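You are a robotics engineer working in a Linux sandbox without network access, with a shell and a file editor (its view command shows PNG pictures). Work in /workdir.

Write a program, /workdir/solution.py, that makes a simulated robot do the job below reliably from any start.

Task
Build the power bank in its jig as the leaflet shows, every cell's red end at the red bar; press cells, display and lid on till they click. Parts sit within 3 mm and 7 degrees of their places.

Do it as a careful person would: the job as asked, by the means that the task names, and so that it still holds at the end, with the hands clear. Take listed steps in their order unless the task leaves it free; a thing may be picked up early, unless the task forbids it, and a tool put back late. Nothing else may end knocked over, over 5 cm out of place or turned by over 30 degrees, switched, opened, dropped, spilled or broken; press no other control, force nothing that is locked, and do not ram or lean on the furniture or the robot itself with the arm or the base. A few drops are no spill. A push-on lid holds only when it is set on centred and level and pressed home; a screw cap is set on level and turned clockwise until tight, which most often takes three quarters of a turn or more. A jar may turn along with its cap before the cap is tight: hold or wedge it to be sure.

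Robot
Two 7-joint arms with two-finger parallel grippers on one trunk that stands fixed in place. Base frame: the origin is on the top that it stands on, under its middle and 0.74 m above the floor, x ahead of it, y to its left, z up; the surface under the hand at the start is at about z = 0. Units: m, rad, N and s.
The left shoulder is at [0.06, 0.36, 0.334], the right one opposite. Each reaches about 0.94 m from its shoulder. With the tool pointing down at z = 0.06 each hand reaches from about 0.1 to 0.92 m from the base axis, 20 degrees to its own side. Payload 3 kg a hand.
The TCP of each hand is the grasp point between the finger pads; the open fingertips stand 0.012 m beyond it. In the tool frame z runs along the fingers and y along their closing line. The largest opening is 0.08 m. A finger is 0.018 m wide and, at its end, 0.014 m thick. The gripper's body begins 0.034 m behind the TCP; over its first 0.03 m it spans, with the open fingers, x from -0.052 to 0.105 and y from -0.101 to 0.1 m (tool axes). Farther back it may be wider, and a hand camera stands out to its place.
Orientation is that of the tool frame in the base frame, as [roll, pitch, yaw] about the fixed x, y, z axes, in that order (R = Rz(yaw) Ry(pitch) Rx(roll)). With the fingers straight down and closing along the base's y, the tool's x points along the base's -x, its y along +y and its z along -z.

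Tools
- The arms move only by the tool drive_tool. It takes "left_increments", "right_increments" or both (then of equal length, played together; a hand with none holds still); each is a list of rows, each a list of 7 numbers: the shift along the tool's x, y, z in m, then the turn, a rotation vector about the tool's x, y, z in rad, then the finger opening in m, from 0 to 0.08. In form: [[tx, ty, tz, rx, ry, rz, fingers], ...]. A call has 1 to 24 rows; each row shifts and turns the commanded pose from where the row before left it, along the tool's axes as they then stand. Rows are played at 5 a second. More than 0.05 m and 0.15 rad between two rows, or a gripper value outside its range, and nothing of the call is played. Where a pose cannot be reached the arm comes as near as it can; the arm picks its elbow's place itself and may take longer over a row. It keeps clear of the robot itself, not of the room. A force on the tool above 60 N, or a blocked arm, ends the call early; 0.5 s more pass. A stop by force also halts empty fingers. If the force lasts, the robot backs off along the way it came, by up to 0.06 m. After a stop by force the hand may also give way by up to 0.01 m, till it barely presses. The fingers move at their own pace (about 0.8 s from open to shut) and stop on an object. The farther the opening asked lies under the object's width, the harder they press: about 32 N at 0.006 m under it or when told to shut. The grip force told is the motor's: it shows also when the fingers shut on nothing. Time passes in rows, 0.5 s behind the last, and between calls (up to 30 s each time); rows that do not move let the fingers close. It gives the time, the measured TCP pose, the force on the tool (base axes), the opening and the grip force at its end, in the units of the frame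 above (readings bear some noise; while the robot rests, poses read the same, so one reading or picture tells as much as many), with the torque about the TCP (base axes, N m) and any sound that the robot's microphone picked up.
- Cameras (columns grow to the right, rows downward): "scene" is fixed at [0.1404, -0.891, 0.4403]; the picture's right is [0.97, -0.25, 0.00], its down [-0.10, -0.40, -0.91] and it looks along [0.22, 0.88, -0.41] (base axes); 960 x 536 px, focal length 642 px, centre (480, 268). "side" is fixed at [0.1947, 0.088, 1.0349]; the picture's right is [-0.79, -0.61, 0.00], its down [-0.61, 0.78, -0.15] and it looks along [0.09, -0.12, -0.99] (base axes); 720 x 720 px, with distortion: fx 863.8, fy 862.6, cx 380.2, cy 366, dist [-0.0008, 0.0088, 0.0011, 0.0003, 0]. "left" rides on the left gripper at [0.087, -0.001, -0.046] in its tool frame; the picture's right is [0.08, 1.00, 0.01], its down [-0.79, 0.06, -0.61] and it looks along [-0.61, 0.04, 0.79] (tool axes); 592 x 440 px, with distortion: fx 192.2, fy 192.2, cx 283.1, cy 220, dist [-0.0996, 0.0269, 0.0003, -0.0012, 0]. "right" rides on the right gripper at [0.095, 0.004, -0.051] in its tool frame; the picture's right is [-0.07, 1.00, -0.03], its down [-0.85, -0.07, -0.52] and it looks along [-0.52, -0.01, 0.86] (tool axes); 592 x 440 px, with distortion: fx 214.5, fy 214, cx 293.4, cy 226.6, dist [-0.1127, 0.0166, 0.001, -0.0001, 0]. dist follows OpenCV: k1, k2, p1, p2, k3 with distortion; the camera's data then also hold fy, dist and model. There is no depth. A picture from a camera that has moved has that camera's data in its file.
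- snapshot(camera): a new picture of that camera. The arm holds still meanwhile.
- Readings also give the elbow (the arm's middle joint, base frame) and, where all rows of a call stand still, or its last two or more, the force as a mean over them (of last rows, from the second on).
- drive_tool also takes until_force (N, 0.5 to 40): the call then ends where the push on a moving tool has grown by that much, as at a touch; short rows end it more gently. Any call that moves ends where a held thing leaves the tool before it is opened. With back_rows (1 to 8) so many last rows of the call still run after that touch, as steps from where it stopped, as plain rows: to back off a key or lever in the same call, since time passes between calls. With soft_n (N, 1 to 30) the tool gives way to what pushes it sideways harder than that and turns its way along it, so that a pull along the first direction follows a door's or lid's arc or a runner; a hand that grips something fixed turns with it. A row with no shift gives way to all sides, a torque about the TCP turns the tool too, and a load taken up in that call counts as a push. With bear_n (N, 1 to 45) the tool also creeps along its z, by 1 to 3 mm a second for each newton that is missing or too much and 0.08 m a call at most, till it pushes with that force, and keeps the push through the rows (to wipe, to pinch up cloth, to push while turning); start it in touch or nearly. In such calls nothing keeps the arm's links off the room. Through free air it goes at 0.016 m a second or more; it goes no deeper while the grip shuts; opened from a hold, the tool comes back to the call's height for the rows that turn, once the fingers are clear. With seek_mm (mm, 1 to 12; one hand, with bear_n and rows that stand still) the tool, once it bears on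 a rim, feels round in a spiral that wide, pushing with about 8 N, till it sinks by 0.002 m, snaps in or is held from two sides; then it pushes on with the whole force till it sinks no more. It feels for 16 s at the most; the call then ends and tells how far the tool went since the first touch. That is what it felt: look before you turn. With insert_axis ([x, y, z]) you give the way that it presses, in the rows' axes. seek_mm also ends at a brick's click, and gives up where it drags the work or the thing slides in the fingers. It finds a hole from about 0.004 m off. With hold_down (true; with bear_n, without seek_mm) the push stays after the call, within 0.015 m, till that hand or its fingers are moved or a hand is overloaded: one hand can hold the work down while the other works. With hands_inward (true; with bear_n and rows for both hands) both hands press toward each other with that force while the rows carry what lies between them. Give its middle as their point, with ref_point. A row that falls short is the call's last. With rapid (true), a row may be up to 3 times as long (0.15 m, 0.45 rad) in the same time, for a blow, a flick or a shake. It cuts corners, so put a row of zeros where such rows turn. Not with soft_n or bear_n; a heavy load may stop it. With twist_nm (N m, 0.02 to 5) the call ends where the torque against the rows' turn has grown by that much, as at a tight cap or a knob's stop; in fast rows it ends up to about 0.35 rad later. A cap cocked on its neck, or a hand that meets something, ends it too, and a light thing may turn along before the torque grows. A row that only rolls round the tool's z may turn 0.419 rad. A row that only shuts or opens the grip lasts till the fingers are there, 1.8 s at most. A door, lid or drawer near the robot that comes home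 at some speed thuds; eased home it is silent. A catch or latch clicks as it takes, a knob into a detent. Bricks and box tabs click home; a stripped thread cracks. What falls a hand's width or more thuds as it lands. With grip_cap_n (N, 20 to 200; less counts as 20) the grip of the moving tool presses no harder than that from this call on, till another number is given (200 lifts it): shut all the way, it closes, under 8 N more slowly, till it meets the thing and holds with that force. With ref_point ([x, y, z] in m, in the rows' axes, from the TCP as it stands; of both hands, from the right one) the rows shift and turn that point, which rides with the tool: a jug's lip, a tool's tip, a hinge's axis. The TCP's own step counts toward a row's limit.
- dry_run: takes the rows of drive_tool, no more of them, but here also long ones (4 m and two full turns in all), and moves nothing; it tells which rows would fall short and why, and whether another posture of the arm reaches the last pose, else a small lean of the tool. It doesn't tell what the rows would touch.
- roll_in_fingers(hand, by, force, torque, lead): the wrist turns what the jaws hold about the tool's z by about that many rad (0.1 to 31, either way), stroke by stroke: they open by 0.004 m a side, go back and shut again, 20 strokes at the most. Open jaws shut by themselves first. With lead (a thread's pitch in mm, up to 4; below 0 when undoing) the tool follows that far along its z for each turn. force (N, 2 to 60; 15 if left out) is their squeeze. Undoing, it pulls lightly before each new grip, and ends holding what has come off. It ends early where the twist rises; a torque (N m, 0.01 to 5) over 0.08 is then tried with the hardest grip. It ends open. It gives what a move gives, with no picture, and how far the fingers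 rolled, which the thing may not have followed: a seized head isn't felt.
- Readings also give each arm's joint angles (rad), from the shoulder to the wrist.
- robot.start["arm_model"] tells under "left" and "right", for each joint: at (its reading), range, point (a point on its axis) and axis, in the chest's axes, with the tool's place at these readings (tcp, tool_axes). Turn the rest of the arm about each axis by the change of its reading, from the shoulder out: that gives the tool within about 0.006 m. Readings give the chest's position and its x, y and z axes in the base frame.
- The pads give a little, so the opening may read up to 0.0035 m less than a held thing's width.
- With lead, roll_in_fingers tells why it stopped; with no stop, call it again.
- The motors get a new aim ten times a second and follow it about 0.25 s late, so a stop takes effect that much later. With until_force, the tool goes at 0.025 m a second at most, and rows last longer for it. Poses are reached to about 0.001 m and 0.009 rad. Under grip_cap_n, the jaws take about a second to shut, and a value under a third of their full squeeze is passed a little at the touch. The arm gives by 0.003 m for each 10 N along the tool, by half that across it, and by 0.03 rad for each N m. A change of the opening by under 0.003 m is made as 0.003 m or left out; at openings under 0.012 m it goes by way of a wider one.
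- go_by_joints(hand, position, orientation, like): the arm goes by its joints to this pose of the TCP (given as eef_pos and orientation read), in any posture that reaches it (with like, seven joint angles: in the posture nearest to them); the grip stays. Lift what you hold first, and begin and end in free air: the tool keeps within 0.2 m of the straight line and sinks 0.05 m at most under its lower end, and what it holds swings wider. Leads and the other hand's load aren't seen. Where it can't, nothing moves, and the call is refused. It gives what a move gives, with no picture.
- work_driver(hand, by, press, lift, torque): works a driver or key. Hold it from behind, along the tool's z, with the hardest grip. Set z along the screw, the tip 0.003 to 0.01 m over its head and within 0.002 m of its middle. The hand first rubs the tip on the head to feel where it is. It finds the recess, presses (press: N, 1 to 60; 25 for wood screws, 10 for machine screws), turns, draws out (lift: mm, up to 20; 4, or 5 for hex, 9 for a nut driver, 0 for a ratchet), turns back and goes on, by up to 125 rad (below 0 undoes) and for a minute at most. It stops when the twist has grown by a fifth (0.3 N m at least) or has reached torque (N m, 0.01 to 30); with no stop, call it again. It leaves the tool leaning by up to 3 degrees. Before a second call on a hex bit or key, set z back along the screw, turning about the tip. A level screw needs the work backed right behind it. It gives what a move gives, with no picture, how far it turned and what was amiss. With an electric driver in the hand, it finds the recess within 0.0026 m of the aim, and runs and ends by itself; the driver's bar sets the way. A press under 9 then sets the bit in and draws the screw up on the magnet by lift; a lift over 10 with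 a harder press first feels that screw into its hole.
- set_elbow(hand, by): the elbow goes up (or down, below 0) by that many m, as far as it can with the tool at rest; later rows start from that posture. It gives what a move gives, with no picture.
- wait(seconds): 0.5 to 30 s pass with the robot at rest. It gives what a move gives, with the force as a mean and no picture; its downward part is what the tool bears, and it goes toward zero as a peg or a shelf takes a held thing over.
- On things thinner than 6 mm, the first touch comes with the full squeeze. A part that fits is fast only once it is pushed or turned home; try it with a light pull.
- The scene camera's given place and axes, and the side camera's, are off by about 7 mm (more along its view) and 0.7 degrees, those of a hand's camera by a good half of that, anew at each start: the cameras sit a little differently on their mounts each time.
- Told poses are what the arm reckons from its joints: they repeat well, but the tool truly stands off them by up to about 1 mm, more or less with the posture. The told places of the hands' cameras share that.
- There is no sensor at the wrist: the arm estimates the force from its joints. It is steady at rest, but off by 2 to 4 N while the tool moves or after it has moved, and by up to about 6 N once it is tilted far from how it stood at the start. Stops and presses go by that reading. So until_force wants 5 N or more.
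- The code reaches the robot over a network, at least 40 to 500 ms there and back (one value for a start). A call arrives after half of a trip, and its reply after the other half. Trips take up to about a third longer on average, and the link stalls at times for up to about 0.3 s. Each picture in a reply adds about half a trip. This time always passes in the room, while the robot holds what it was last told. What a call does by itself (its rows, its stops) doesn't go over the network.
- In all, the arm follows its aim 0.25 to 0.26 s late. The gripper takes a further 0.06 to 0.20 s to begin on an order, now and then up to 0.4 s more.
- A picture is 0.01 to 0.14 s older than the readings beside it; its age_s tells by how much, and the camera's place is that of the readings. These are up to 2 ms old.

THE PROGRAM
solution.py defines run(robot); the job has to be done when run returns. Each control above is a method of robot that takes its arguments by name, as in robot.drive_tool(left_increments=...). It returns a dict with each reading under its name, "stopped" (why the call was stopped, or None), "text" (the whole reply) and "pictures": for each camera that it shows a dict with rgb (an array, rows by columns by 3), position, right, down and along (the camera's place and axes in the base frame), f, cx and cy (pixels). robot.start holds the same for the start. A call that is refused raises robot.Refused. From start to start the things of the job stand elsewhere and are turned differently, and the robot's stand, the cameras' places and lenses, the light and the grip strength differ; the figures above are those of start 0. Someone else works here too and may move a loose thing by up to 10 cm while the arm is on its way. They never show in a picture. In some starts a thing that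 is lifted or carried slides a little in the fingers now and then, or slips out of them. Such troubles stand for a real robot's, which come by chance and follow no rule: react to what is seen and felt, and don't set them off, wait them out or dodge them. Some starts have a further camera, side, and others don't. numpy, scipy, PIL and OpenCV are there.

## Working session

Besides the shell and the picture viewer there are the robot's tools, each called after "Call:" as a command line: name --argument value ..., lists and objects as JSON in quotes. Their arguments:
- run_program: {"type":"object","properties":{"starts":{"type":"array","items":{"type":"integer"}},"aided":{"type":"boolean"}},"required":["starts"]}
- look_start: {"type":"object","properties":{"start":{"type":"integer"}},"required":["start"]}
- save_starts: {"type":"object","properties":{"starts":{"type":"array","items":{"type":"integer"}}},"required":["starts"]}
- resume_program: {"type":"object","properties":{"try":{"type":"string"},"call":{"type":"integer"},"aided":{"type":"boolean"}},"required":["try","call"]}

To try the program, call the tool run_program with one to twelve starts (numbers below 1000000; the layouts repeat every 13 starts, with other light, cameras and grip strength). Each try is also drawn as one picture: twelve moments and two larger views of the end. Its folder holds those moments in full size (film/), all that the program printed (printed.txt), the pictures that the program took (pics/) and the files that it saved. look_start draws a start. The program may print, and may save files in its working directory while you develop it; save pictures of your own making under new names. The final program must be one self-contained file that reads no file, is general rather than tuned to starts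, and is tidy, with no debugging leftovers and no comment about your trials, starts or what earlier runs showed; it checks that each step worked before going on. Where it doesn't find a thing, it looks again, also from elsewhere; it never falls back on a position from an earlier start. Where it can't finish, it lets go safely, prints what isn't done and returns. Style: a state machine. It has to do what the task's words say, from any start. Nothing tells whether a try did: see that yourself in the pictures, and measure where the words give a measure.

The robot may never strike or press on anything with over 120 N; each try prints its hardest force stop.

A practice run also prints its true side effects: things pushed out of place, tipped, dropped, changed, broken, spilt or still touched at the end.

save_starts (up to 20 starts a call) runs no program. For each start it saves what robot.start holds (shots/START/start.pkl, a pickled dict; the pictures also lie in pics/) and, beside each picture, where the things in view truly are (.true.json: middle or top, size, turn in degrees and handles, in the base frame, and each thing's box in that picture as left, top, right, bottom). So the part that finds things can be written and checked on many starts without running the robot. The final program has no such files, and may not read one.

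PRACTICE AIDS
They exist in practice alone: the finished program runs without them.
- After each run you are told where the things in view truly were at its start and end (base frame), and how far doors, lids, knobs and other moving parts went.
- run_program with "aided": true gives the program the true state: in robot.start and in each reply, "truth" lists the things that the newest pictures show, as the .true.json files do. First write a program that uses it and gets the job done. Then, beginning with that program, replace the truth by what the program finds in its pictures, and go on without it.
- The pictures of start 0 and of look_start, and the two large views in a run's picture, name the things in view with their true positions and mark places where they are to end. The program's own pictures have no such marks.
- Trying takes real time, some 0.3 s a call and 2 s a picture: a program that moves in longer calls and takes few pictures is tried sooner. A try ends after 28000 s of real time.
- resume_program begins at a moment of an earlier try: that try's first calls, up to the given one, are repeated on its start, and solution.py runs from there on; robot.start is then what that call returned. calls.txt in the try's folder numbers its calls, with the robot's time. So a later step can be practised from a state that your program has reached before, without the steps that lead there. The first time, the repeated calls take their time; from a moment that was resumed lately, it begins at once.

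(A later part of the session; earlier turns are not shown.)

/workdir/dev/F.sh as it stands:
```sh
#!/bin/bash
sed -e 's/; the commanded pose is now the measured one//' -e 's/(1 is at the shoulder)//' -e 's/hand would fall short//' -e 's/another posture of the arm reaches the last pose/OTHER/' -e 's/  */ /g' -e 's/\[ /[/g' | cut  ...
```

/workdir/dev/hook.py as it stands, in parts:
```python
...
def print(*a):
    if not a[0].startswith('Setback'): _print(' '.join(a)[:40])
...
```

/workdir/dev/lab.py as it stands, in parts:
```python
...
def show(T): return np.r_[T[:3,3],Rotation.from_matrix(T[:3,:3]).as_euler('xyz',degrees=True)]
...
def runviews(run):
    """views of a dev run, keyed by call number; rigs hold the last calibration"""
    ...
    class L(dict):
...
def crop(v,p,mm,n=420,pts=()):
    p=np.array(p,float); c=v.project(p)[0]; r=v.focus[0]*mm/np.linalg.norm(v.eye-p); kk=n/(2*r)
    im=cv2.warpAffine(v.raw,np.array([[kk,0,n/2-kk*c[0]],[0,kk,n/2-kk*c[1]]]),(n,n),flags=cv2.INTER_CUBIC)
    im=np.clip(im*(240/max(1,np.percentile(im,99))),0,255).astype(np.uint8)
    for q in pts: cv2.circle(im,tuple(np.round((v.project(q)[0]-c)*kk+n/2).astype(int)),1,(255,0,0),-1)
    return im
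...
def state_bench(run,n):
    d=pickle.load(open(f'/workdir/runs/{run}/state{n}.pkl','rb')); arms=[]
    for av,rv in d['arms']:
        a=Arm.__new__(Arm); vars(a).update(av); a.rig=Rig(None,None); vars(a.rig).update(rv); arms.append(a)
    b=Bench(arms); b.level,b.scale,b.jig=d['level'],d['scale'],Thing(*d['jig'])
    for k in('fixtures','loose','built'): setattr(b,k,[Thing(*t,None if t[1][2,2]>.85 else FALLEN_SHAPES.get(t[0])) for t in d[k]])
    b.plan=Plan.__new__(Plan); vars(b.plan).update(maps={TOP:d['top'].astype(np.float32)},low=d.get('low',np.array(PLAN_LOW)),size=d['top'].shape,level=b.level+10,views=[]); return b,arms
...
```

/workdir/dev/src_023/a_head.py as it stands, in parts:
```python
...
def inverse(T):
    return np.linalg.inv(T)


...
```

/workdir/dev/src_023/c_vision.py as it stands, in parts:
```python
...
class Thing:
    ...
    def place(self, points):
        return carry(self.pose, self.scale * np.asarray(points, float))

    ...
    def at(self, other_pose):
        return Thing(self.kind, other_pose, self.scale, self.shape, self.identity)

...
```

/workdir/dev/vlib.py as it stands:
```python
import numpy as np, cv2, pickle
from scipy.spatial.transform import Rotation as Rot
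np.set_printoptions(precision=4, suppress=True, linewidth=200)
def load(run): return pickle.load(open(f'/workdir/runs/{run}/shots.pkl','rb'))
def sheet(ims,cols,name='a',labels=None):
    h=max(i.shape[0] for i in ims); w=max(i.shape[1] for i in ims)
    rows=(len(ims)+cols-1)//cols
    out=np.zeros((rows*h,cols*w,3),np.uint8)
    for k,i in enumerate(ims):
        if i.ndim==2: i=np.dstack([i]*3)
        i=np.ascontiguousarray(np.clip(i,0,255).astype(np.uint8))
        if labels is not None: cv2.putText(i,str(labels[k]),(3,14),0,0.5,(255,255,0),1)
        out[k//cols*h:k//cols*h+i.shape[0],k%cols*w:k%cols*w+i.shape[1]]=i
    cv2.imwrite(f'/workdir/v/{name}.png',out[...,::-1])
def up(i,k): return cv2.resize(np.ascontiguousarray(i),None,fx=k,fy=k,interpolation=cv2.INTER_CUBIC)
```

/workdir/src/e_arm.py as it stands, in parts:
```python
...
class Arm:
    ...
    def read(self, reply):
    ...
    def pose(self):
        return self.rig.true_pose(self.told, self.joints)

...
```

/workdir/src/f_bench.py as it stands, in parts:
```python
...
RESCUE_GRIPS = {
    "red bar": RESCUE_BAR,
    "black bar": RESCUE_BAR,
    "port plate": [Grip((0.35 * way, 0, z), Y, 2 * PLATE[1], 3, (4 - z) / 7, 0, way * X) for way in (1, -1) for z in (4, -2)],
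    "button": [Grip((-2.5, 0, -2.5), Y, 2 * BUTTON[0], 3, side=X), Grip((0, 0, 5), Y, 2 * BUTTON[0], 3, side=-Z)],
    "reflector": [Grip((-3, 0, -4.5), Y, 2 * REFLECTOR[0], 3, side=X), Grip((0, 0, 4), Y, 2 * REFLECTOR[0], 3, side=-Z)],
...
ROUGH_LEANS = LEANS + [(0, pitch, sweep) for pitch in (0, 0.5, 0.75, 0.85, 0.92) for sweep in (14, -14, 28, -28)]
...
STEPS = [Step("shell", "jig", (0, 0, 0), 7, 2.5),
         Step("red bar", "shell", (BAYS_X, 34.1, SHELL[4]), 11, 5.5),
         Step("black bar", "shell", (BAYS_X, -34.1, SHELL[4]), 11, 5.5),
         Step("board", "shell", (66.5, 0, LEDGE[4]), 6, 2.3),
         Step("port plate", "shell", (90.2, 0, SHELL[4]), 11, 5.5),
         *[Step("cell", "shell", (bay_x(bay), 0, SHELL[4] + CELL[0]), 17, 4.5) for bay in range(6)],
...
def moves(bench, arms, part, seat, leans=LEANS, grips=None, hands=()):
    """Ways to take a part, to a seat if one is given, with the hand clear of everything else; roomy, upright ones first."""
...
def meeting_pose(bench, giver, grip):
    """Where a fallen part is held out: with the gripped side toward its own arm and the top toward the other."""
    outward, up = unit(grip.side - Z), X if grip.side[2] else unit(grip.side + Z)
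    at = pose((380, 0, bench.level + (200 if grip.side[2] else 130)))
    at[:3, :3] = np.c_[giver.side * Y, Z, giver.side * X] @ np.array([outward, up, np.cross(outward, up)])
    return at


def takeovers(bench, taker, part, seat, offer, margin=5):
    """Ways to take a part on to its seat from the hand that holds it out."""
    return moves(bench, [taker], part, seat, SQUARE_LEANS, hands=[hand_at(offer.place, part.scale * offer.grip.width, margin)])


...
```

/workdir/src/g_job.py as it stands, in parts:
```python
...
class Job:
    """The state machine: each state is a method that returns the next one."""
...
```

```bash
cd /workdir/dev && cat t54.py; for a in "79 4" "79 14" "80 1" "82 14" "83 4" "83 14" "84 2" "84 14"; do set -- $a; echo "## $a"; sed -n "/== step $2 /,/SKIP/p" ../runs/023_start$1/log.txt | sed -n '/sabotage left/,$p' | grep "sabotage left\|within 25\|fingers met\|  approach\|feel.*gap" | ./F.sh 130 | head -7; done
```

```text
exec(open('lab.py').read())
import re
for run in sys.argv[1:]:
  done=set()
  for l in open(f'/workdir/runs/{run}/log.txt'):
    if l.startswith('== step'): n=int(re.search(r'call (\d+)',l)[1]); k=int(l.split()[2])
    if 'no hand gets' in l and k not in done:
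        done.add(k); b,arms=state_bench(run,n); j=Job.__new__(Job); j.arms=arms; j.bench=b; j.steps=STEPS[k:]; j.aside=None
        for part in [t for t in b.loose if t.kind==j.step.kind]:
            m=next(j.moves(part),None)
            print(run,n,part.kind,show(part.pose),'fallen',part.fallen,'level %.1f'%b.level,'jig-local',b.jig.local(part.middle).round(),'move',m and m.cost,sorted((round(t.distances(part.corners()).min()),t.kind) for t in part.besides(b.parts)+b.fixtures)[:3])
            if part.fallen and not m:
                for arm,grip in itertools.product(arms,RESCUE_GRIPS[part.kind]):
                    if part.pose[2,:3]@grip.side>.3: print('   ',arm.name,grip.at,len(list(itertools.islice(moves(b,[arm],part,None,ROUGH_LEANS,[grip]),3))),len(list(itertools.islice(moves(b,[arm],part,meeting_pose(b,arm,grip),ROUGH_LEANS,[grip]),3))))
## 79 4
 [409] sabotage left the tool at [259. -336. 64.]
 stray port plate [442] within 25: [254.57 -341.65 5.63] tilt 76 share 0.87 TRUE [254. -342. 5.] 76 20s
 [452] feel [0.44 1.38 -0.47] z 71.02 F [2.5 -1.5 0.6] gap 64.80
 approach right grip 58 at 0 cost 6.9 drop 0.0 [268. -348. 15.] [0.03 0.27 2.6 ] [0.79 -0. 1.57]
 [474] feel [1.02 -1.02 4.11] z 17.53 F [-0.3 -2. 3.5] gap 67.80
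 !! grasp [474] the port plate has something beside it that the fingers met
 stray port plate [501] within 25: [254.88 -340.64 5.47] tilt 77 share 0.88 TRUE [255. -341. 5.] 76 24s
## 79 14
 [2002] sabotage left the tool at [292. -529. 64.]
 stray button [2031] within 25: [215.21 -526.15 0.36] tilt 90 share 0.87 TRUE [215. -526. 0.] 90 6s
 stray button [2111] within 25: [215.25 -526.31 0.28] tilt 90 share 0.87 TRUE [215. -526. 0.] 90 6s
 stray button [2191] within 25: [215.28 -526.26 0.58] tilt 90 share 0.89 TRUE [215. -526. 0.] 90 6s
 stray button [2271] within 25: [215.19 -526.29 0.56] tilt 90 share 0.82 TRUE [215. -526. 0.] 90 6s
 stray button [2360] within 25: [215.24 -526.19 0.29] tilt 90 share 0.81 TRUE [215. -526. 0.] 90 5s
## 80 1
 [178] sabotage left the tool at [442. 197. 67.]
 stray red bar [197] within 25: [482.92 204.57 6.01] tilt 55 share 0.99 TRUE [483. 205. 6.] 56 26s
 stray red bar [223] within 25: [482.91 204.59 6.07] tilt 54 share 0.98 TRUE [483. 205. 6.] 56 28s
 stray red bar [249] within 25: [482.82 204.68 6. ] tilt 54 share 0.99 TRUE [483. 205. 6.] 56 24s
 stray red bar [275] within 25: [482.95 204.62 6.04] tilt 54 share 0.98 TRUE [483. 205. 6.] 56 29s
 stray red bar [301] within 25: [482.96 204.65 5.98] tilt 54 share 0.99 TRUE [483. 205. 6.] 56 31s
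## 82 14
 [862] sabotage left the tool at [271. -18. 59.]
 stray button [881] within 25: [76.18 -11.26 -4.3 ] tilt 90 share 0.85 TRUE [77. -11. -4.] 90 4s
 stray button [910] within 25: [75.93 -11.33 -3.75] tilt 90 share 0.84 TRUE [77. -11. -4.] 90 5s
 stray button [939] within 25: [76.15 -11.4 -4.16] tilt 90 share 0.87 TRUE [77. -11. -4.] 90 5s
 stray button [968] within 25: [75.99 -11.23 -4.17] tilt 90 share 0.86 TRUE [77. -11. -4.] 90 3s
 stray button [997] within 25: [75.89 -11.47 -3.84] tilt 90 share 0.82 TRUE [77. -11. -4.] 90 5s
## 83 4
 [289] sabotage left the tool at [282. -90. 62.]
 stray port plate [321] within 25: [265.53 -102.22 -6.57] tilt 90 share 0.63 TRUE [265. -102. -7.] 90 19s
 approach right grip 58 at 0 cost 5.1 drop 0.0 [266. -114. 6.] [0. -0. 1.61] [0.79 -0. 1.57]
 [342] feel [0.23 0.27 3.64] z 8.42 F [3. -1.3 2.3] gap 61.80
 !! grasp [342] the port plate has something beside it that the fingers met
 stray port plate [359] within 25: [265.54 -102.29 -6.79] tilt 90 share 0.64 TRUE [265. -102. -7.] 90 24s
 approach right grip 58 at 0 cost 10.6 drop 0.0 [266. -108. 6.] [-0. -0. 1.61] [0.79 -0. 1.57]
## 83 14
 [1016] sabotage left the tool at [278. -34. 57.]
 stray button [1041] within 25: [245.13 -25.14 5.09] tilt 90 share 0.79 TRUE [245. -25. 5.] 92 5s
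 stray button [1068] within 25: [245.21 -24.97 5.09] tilt 90 share 0.79 TRUE [245. -25. 5.] 92 4s
 stray button [1095] within 25: [245.1 -25.16 5.33] tilt 90 share 0.77 TRUE [245. -25. 5.] 92 4s
 stray button [1122] within 25: [245.16 -25.15 5. ] tilt 90 share 0.89 TRUE [245. -25. 5.] 92 6s
 stray button [1149] within 25: [244.95 -25.09 5.39] tilt 90 share 0.81 TRUE [245. -25. 5.] 92 6s
## 84 2
 [336] sabotage left the tool at [268. -6. 51.]
 stray black bar [361] within 25: [229.48 16.95 -8.35] tilt 90 share 0.95 TRUE [229. 16. -9.] 90 42s
 stray black bar [388] within 25: [229.24 16.84 -8.68] tilt 90 share 0.94 TRUE [229. 16. -9.] 90 43s
 stray black bar [415] within 25: [229.21 16.81 -8.39] tilt 90 share 0.95 TRUE [229. 16. -9.] 90 39s
 stray black bar [442] within 25: [229.32 16.84 -8.46] tilt 90 share 0.95 TRUE [229. 16. -9.] 90 37s
 stray black bar [469] within 25: [229.23 16.93 -8.38] tilt 90 share 0.95 TRUE [229. 16. -9.] 90 35s
## 84 14
 [1284] sabotage left the tool at [298. -88. 59.]
 stray button [1303] within 25: [459.91 -161.24 -3.99] tilt 90 share 0.86 TRUE [460. -162. -4.] 90 5s
 stray button [1330] within 25: [459.96 -161.17 -4.12] tilt 90 share 0.89 TRUE [460. -162. -4.] 90 6s
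 stray button [1357] within 25: [459.83 -161.2 -4.07] tilt 90 share 0.84 TRUE [460. -162. -4.] 90 5s
```

```bash
cd /workdir/dev && python t54.py 023_start79 023_start80 023_start82 023_start83 023_start84 | grep -v " 0 0$" | ./F.sh 190; cat > t66.py <<'E'
exec(open('lab.py').read())
ims=[];L=[]
for r,n,p,mm in ((79,442,(254,-342,5),60),(79,472,(254,-342,5),60),(80,197,(483,205,6),95),(83,321,(265,-102,-7),60),(83,340,(265,-102,-7),60),(83,1041,(245,-25,5),45),(84,361,(229,16,-9),95),(84,1303,(460,-162,-4),45)):
    V,_=runviews(f'023_start{r}'); n=min(V.S,key=lambda m:abs(m-n)); ims.append(crop(V[n],p,mm,n=400)); L.append(f'{r}/{n}')
sheet(ims,4,labels=L)
E
python t66.py
```

```text
023_start79 616 port plate [263.56 -346.05 3.01 -23.03 -74.45 -8.26] fallen True level -5.7 jig-local [159. -50. 3.] move 6.899371542875633 [(16, 'jig'), (38, 'shell'), (49, 'board')]
023_start79 2040 button [222.16 -526.87 0.36 -5.93 -90. 0. ] fallen True level -5.7 jig-local [334. -99. -2.] move 13.191125836794836 [(137, 'foot'), (170, 'lid'), (182, 'neighbours')]
023_start80 206 red bar [489.53 204.25 1.29 54.51 0. -92.81] fallen True level -3.1 jig-local [-186. 149. 2.] move None [(-1, 'black bar'), (42, 'cell'), (54, 'cell')]
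023_start82 890 button [69.44 -13.46 -4.3 -161.98 -90. 0. ] fallen True level -10.4 jig-local [24. -213. -2.] move None [(12, 'trunk'), (160, 'jig'), (177, 'shell')]
023_start83 454 port plate [265.85 -111.94 -6.71 -88.06 -90. 0. ] fallen True level -7.9 jig-local [126. -30. -7.] move 5.130629431038779 [(2, 'jig'), (23, 'shell'), (31, 'board')]
023_start83 1051 button [251.52 -25.98 5.09 -7.5 -90. 0. ] fallen True level -7.9 jig-local [46. -50. 6.] move None [(0, 'jig'), (5, 'shell'), (7, 'black bar')]
023_start84 371 black bar [238.37 15.85 -8.35 90. 0. -97.06] fallen True level -10.0 jig-local [-42. -71. -6.] move None [(9, 'jig'), (28, 'shell'), (68, 'display')]
023_start84 1029 button [158.43 -398.66 -9.3 0. -0. -10.25] fallen False level -10.0 jig-local [358. -91. -1.] move None [(18, 'foot'), (151, 'neighbours'), (158, 'lid')]<sys>:0: UserWarning: Gimbal lock detected. Setting third angle to zero since it is not possible to uniquely determine all angles.
```

View /workdir/v/a.png

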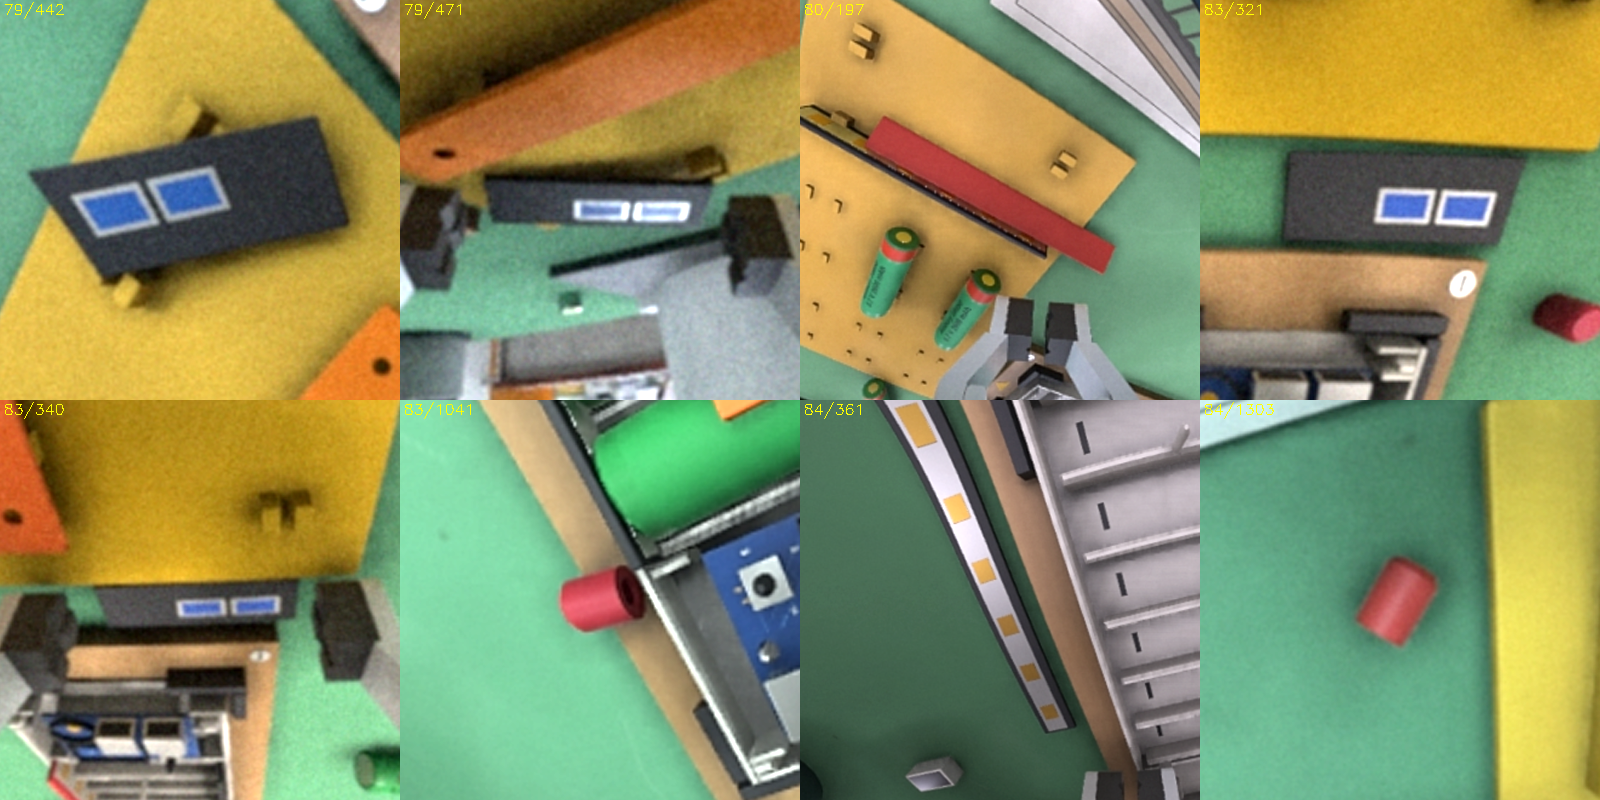

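```bash
cd /workdir/dev && cat > t67.py <<'E'
exec(open('lab.py').read())
b,arms=state_bench('023_start84',1313); j=Job.__new__(Job); j.arms=arms; j.bench=b; j.steps=STEPS[14:]; j.aside=None
part=next(t for t in b.loose if t.kind=='button'); print(part.pose,part.fallen)
for arm,grip in itertools.product(arms,RESCUE_GRIPS[part.kind]):
    if part.pose[2,:3]@grip.side>.3:
        M=list(itertools.islice(moves(b,[arm],part,meeting_pose(b,arm,grip),ROUGH_LEANS,[grip]),6))
        for o in M: print(arm.name,round(o.cost,1),[len(list(takeovers(b,arms[arm is arms[0]],part.at(o.place@o.hold),s,o,m))) for s,m in((j.seat,7.5),(j.seat,5),(None,7.5))])
print(b.scale,[(t.kind,show(inverse(b.jig.pose)@t.pose)) for t in b.built if t.kind in('board','display','reflector')])
E
python t67.py
```

```text
[[  -0.     -0.75    0.66  455.25]
 [   0.     -0.66   -0.75 -155.94]
 [   1.     -0.      0.     -3.99]
 [   0.      0.      0.      1.  ]] True
1.0534553741326567 [('board', array([69.34, -0.84,  9.29, -0.  , -0.  ,  0.87])), ('display', array([57.81,  7.72, 10.97, -0.  , -0.  ,  0.85])), ('reflector', array([  80.03,   16.6 ,   10.97,    0.  ,    0.  , -179.21]))]
```

```bash
cd /workdir && wc -l src/* && cat mk.sh
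```

```text
    74 src/a_head.py
   395 src/b_shapes.py
   435 src/c_vision.py
   286 src/d_find.py
   189 src/e_arm.py
   336 src/f_bench.py
   617 src/g_job.py
  2332 total
#!/bin/bash
# ./mk.sh [until] [resume state file]   -> dev solution;   ./mk.sh final -> clean solution
cd /workdir
if [ "$1" = final ]; then cat src/*.py > solution.py; else cat src/*.py dev/hook.py > solution.py; echo "UNTIL=${1:-99}; RESUME='$2'" >> solution.py; [ -n "$3" ] && cat $3 >> solution.py; fi
python -c "exec(open('solution.py').read())" && wc -l solution.py
```

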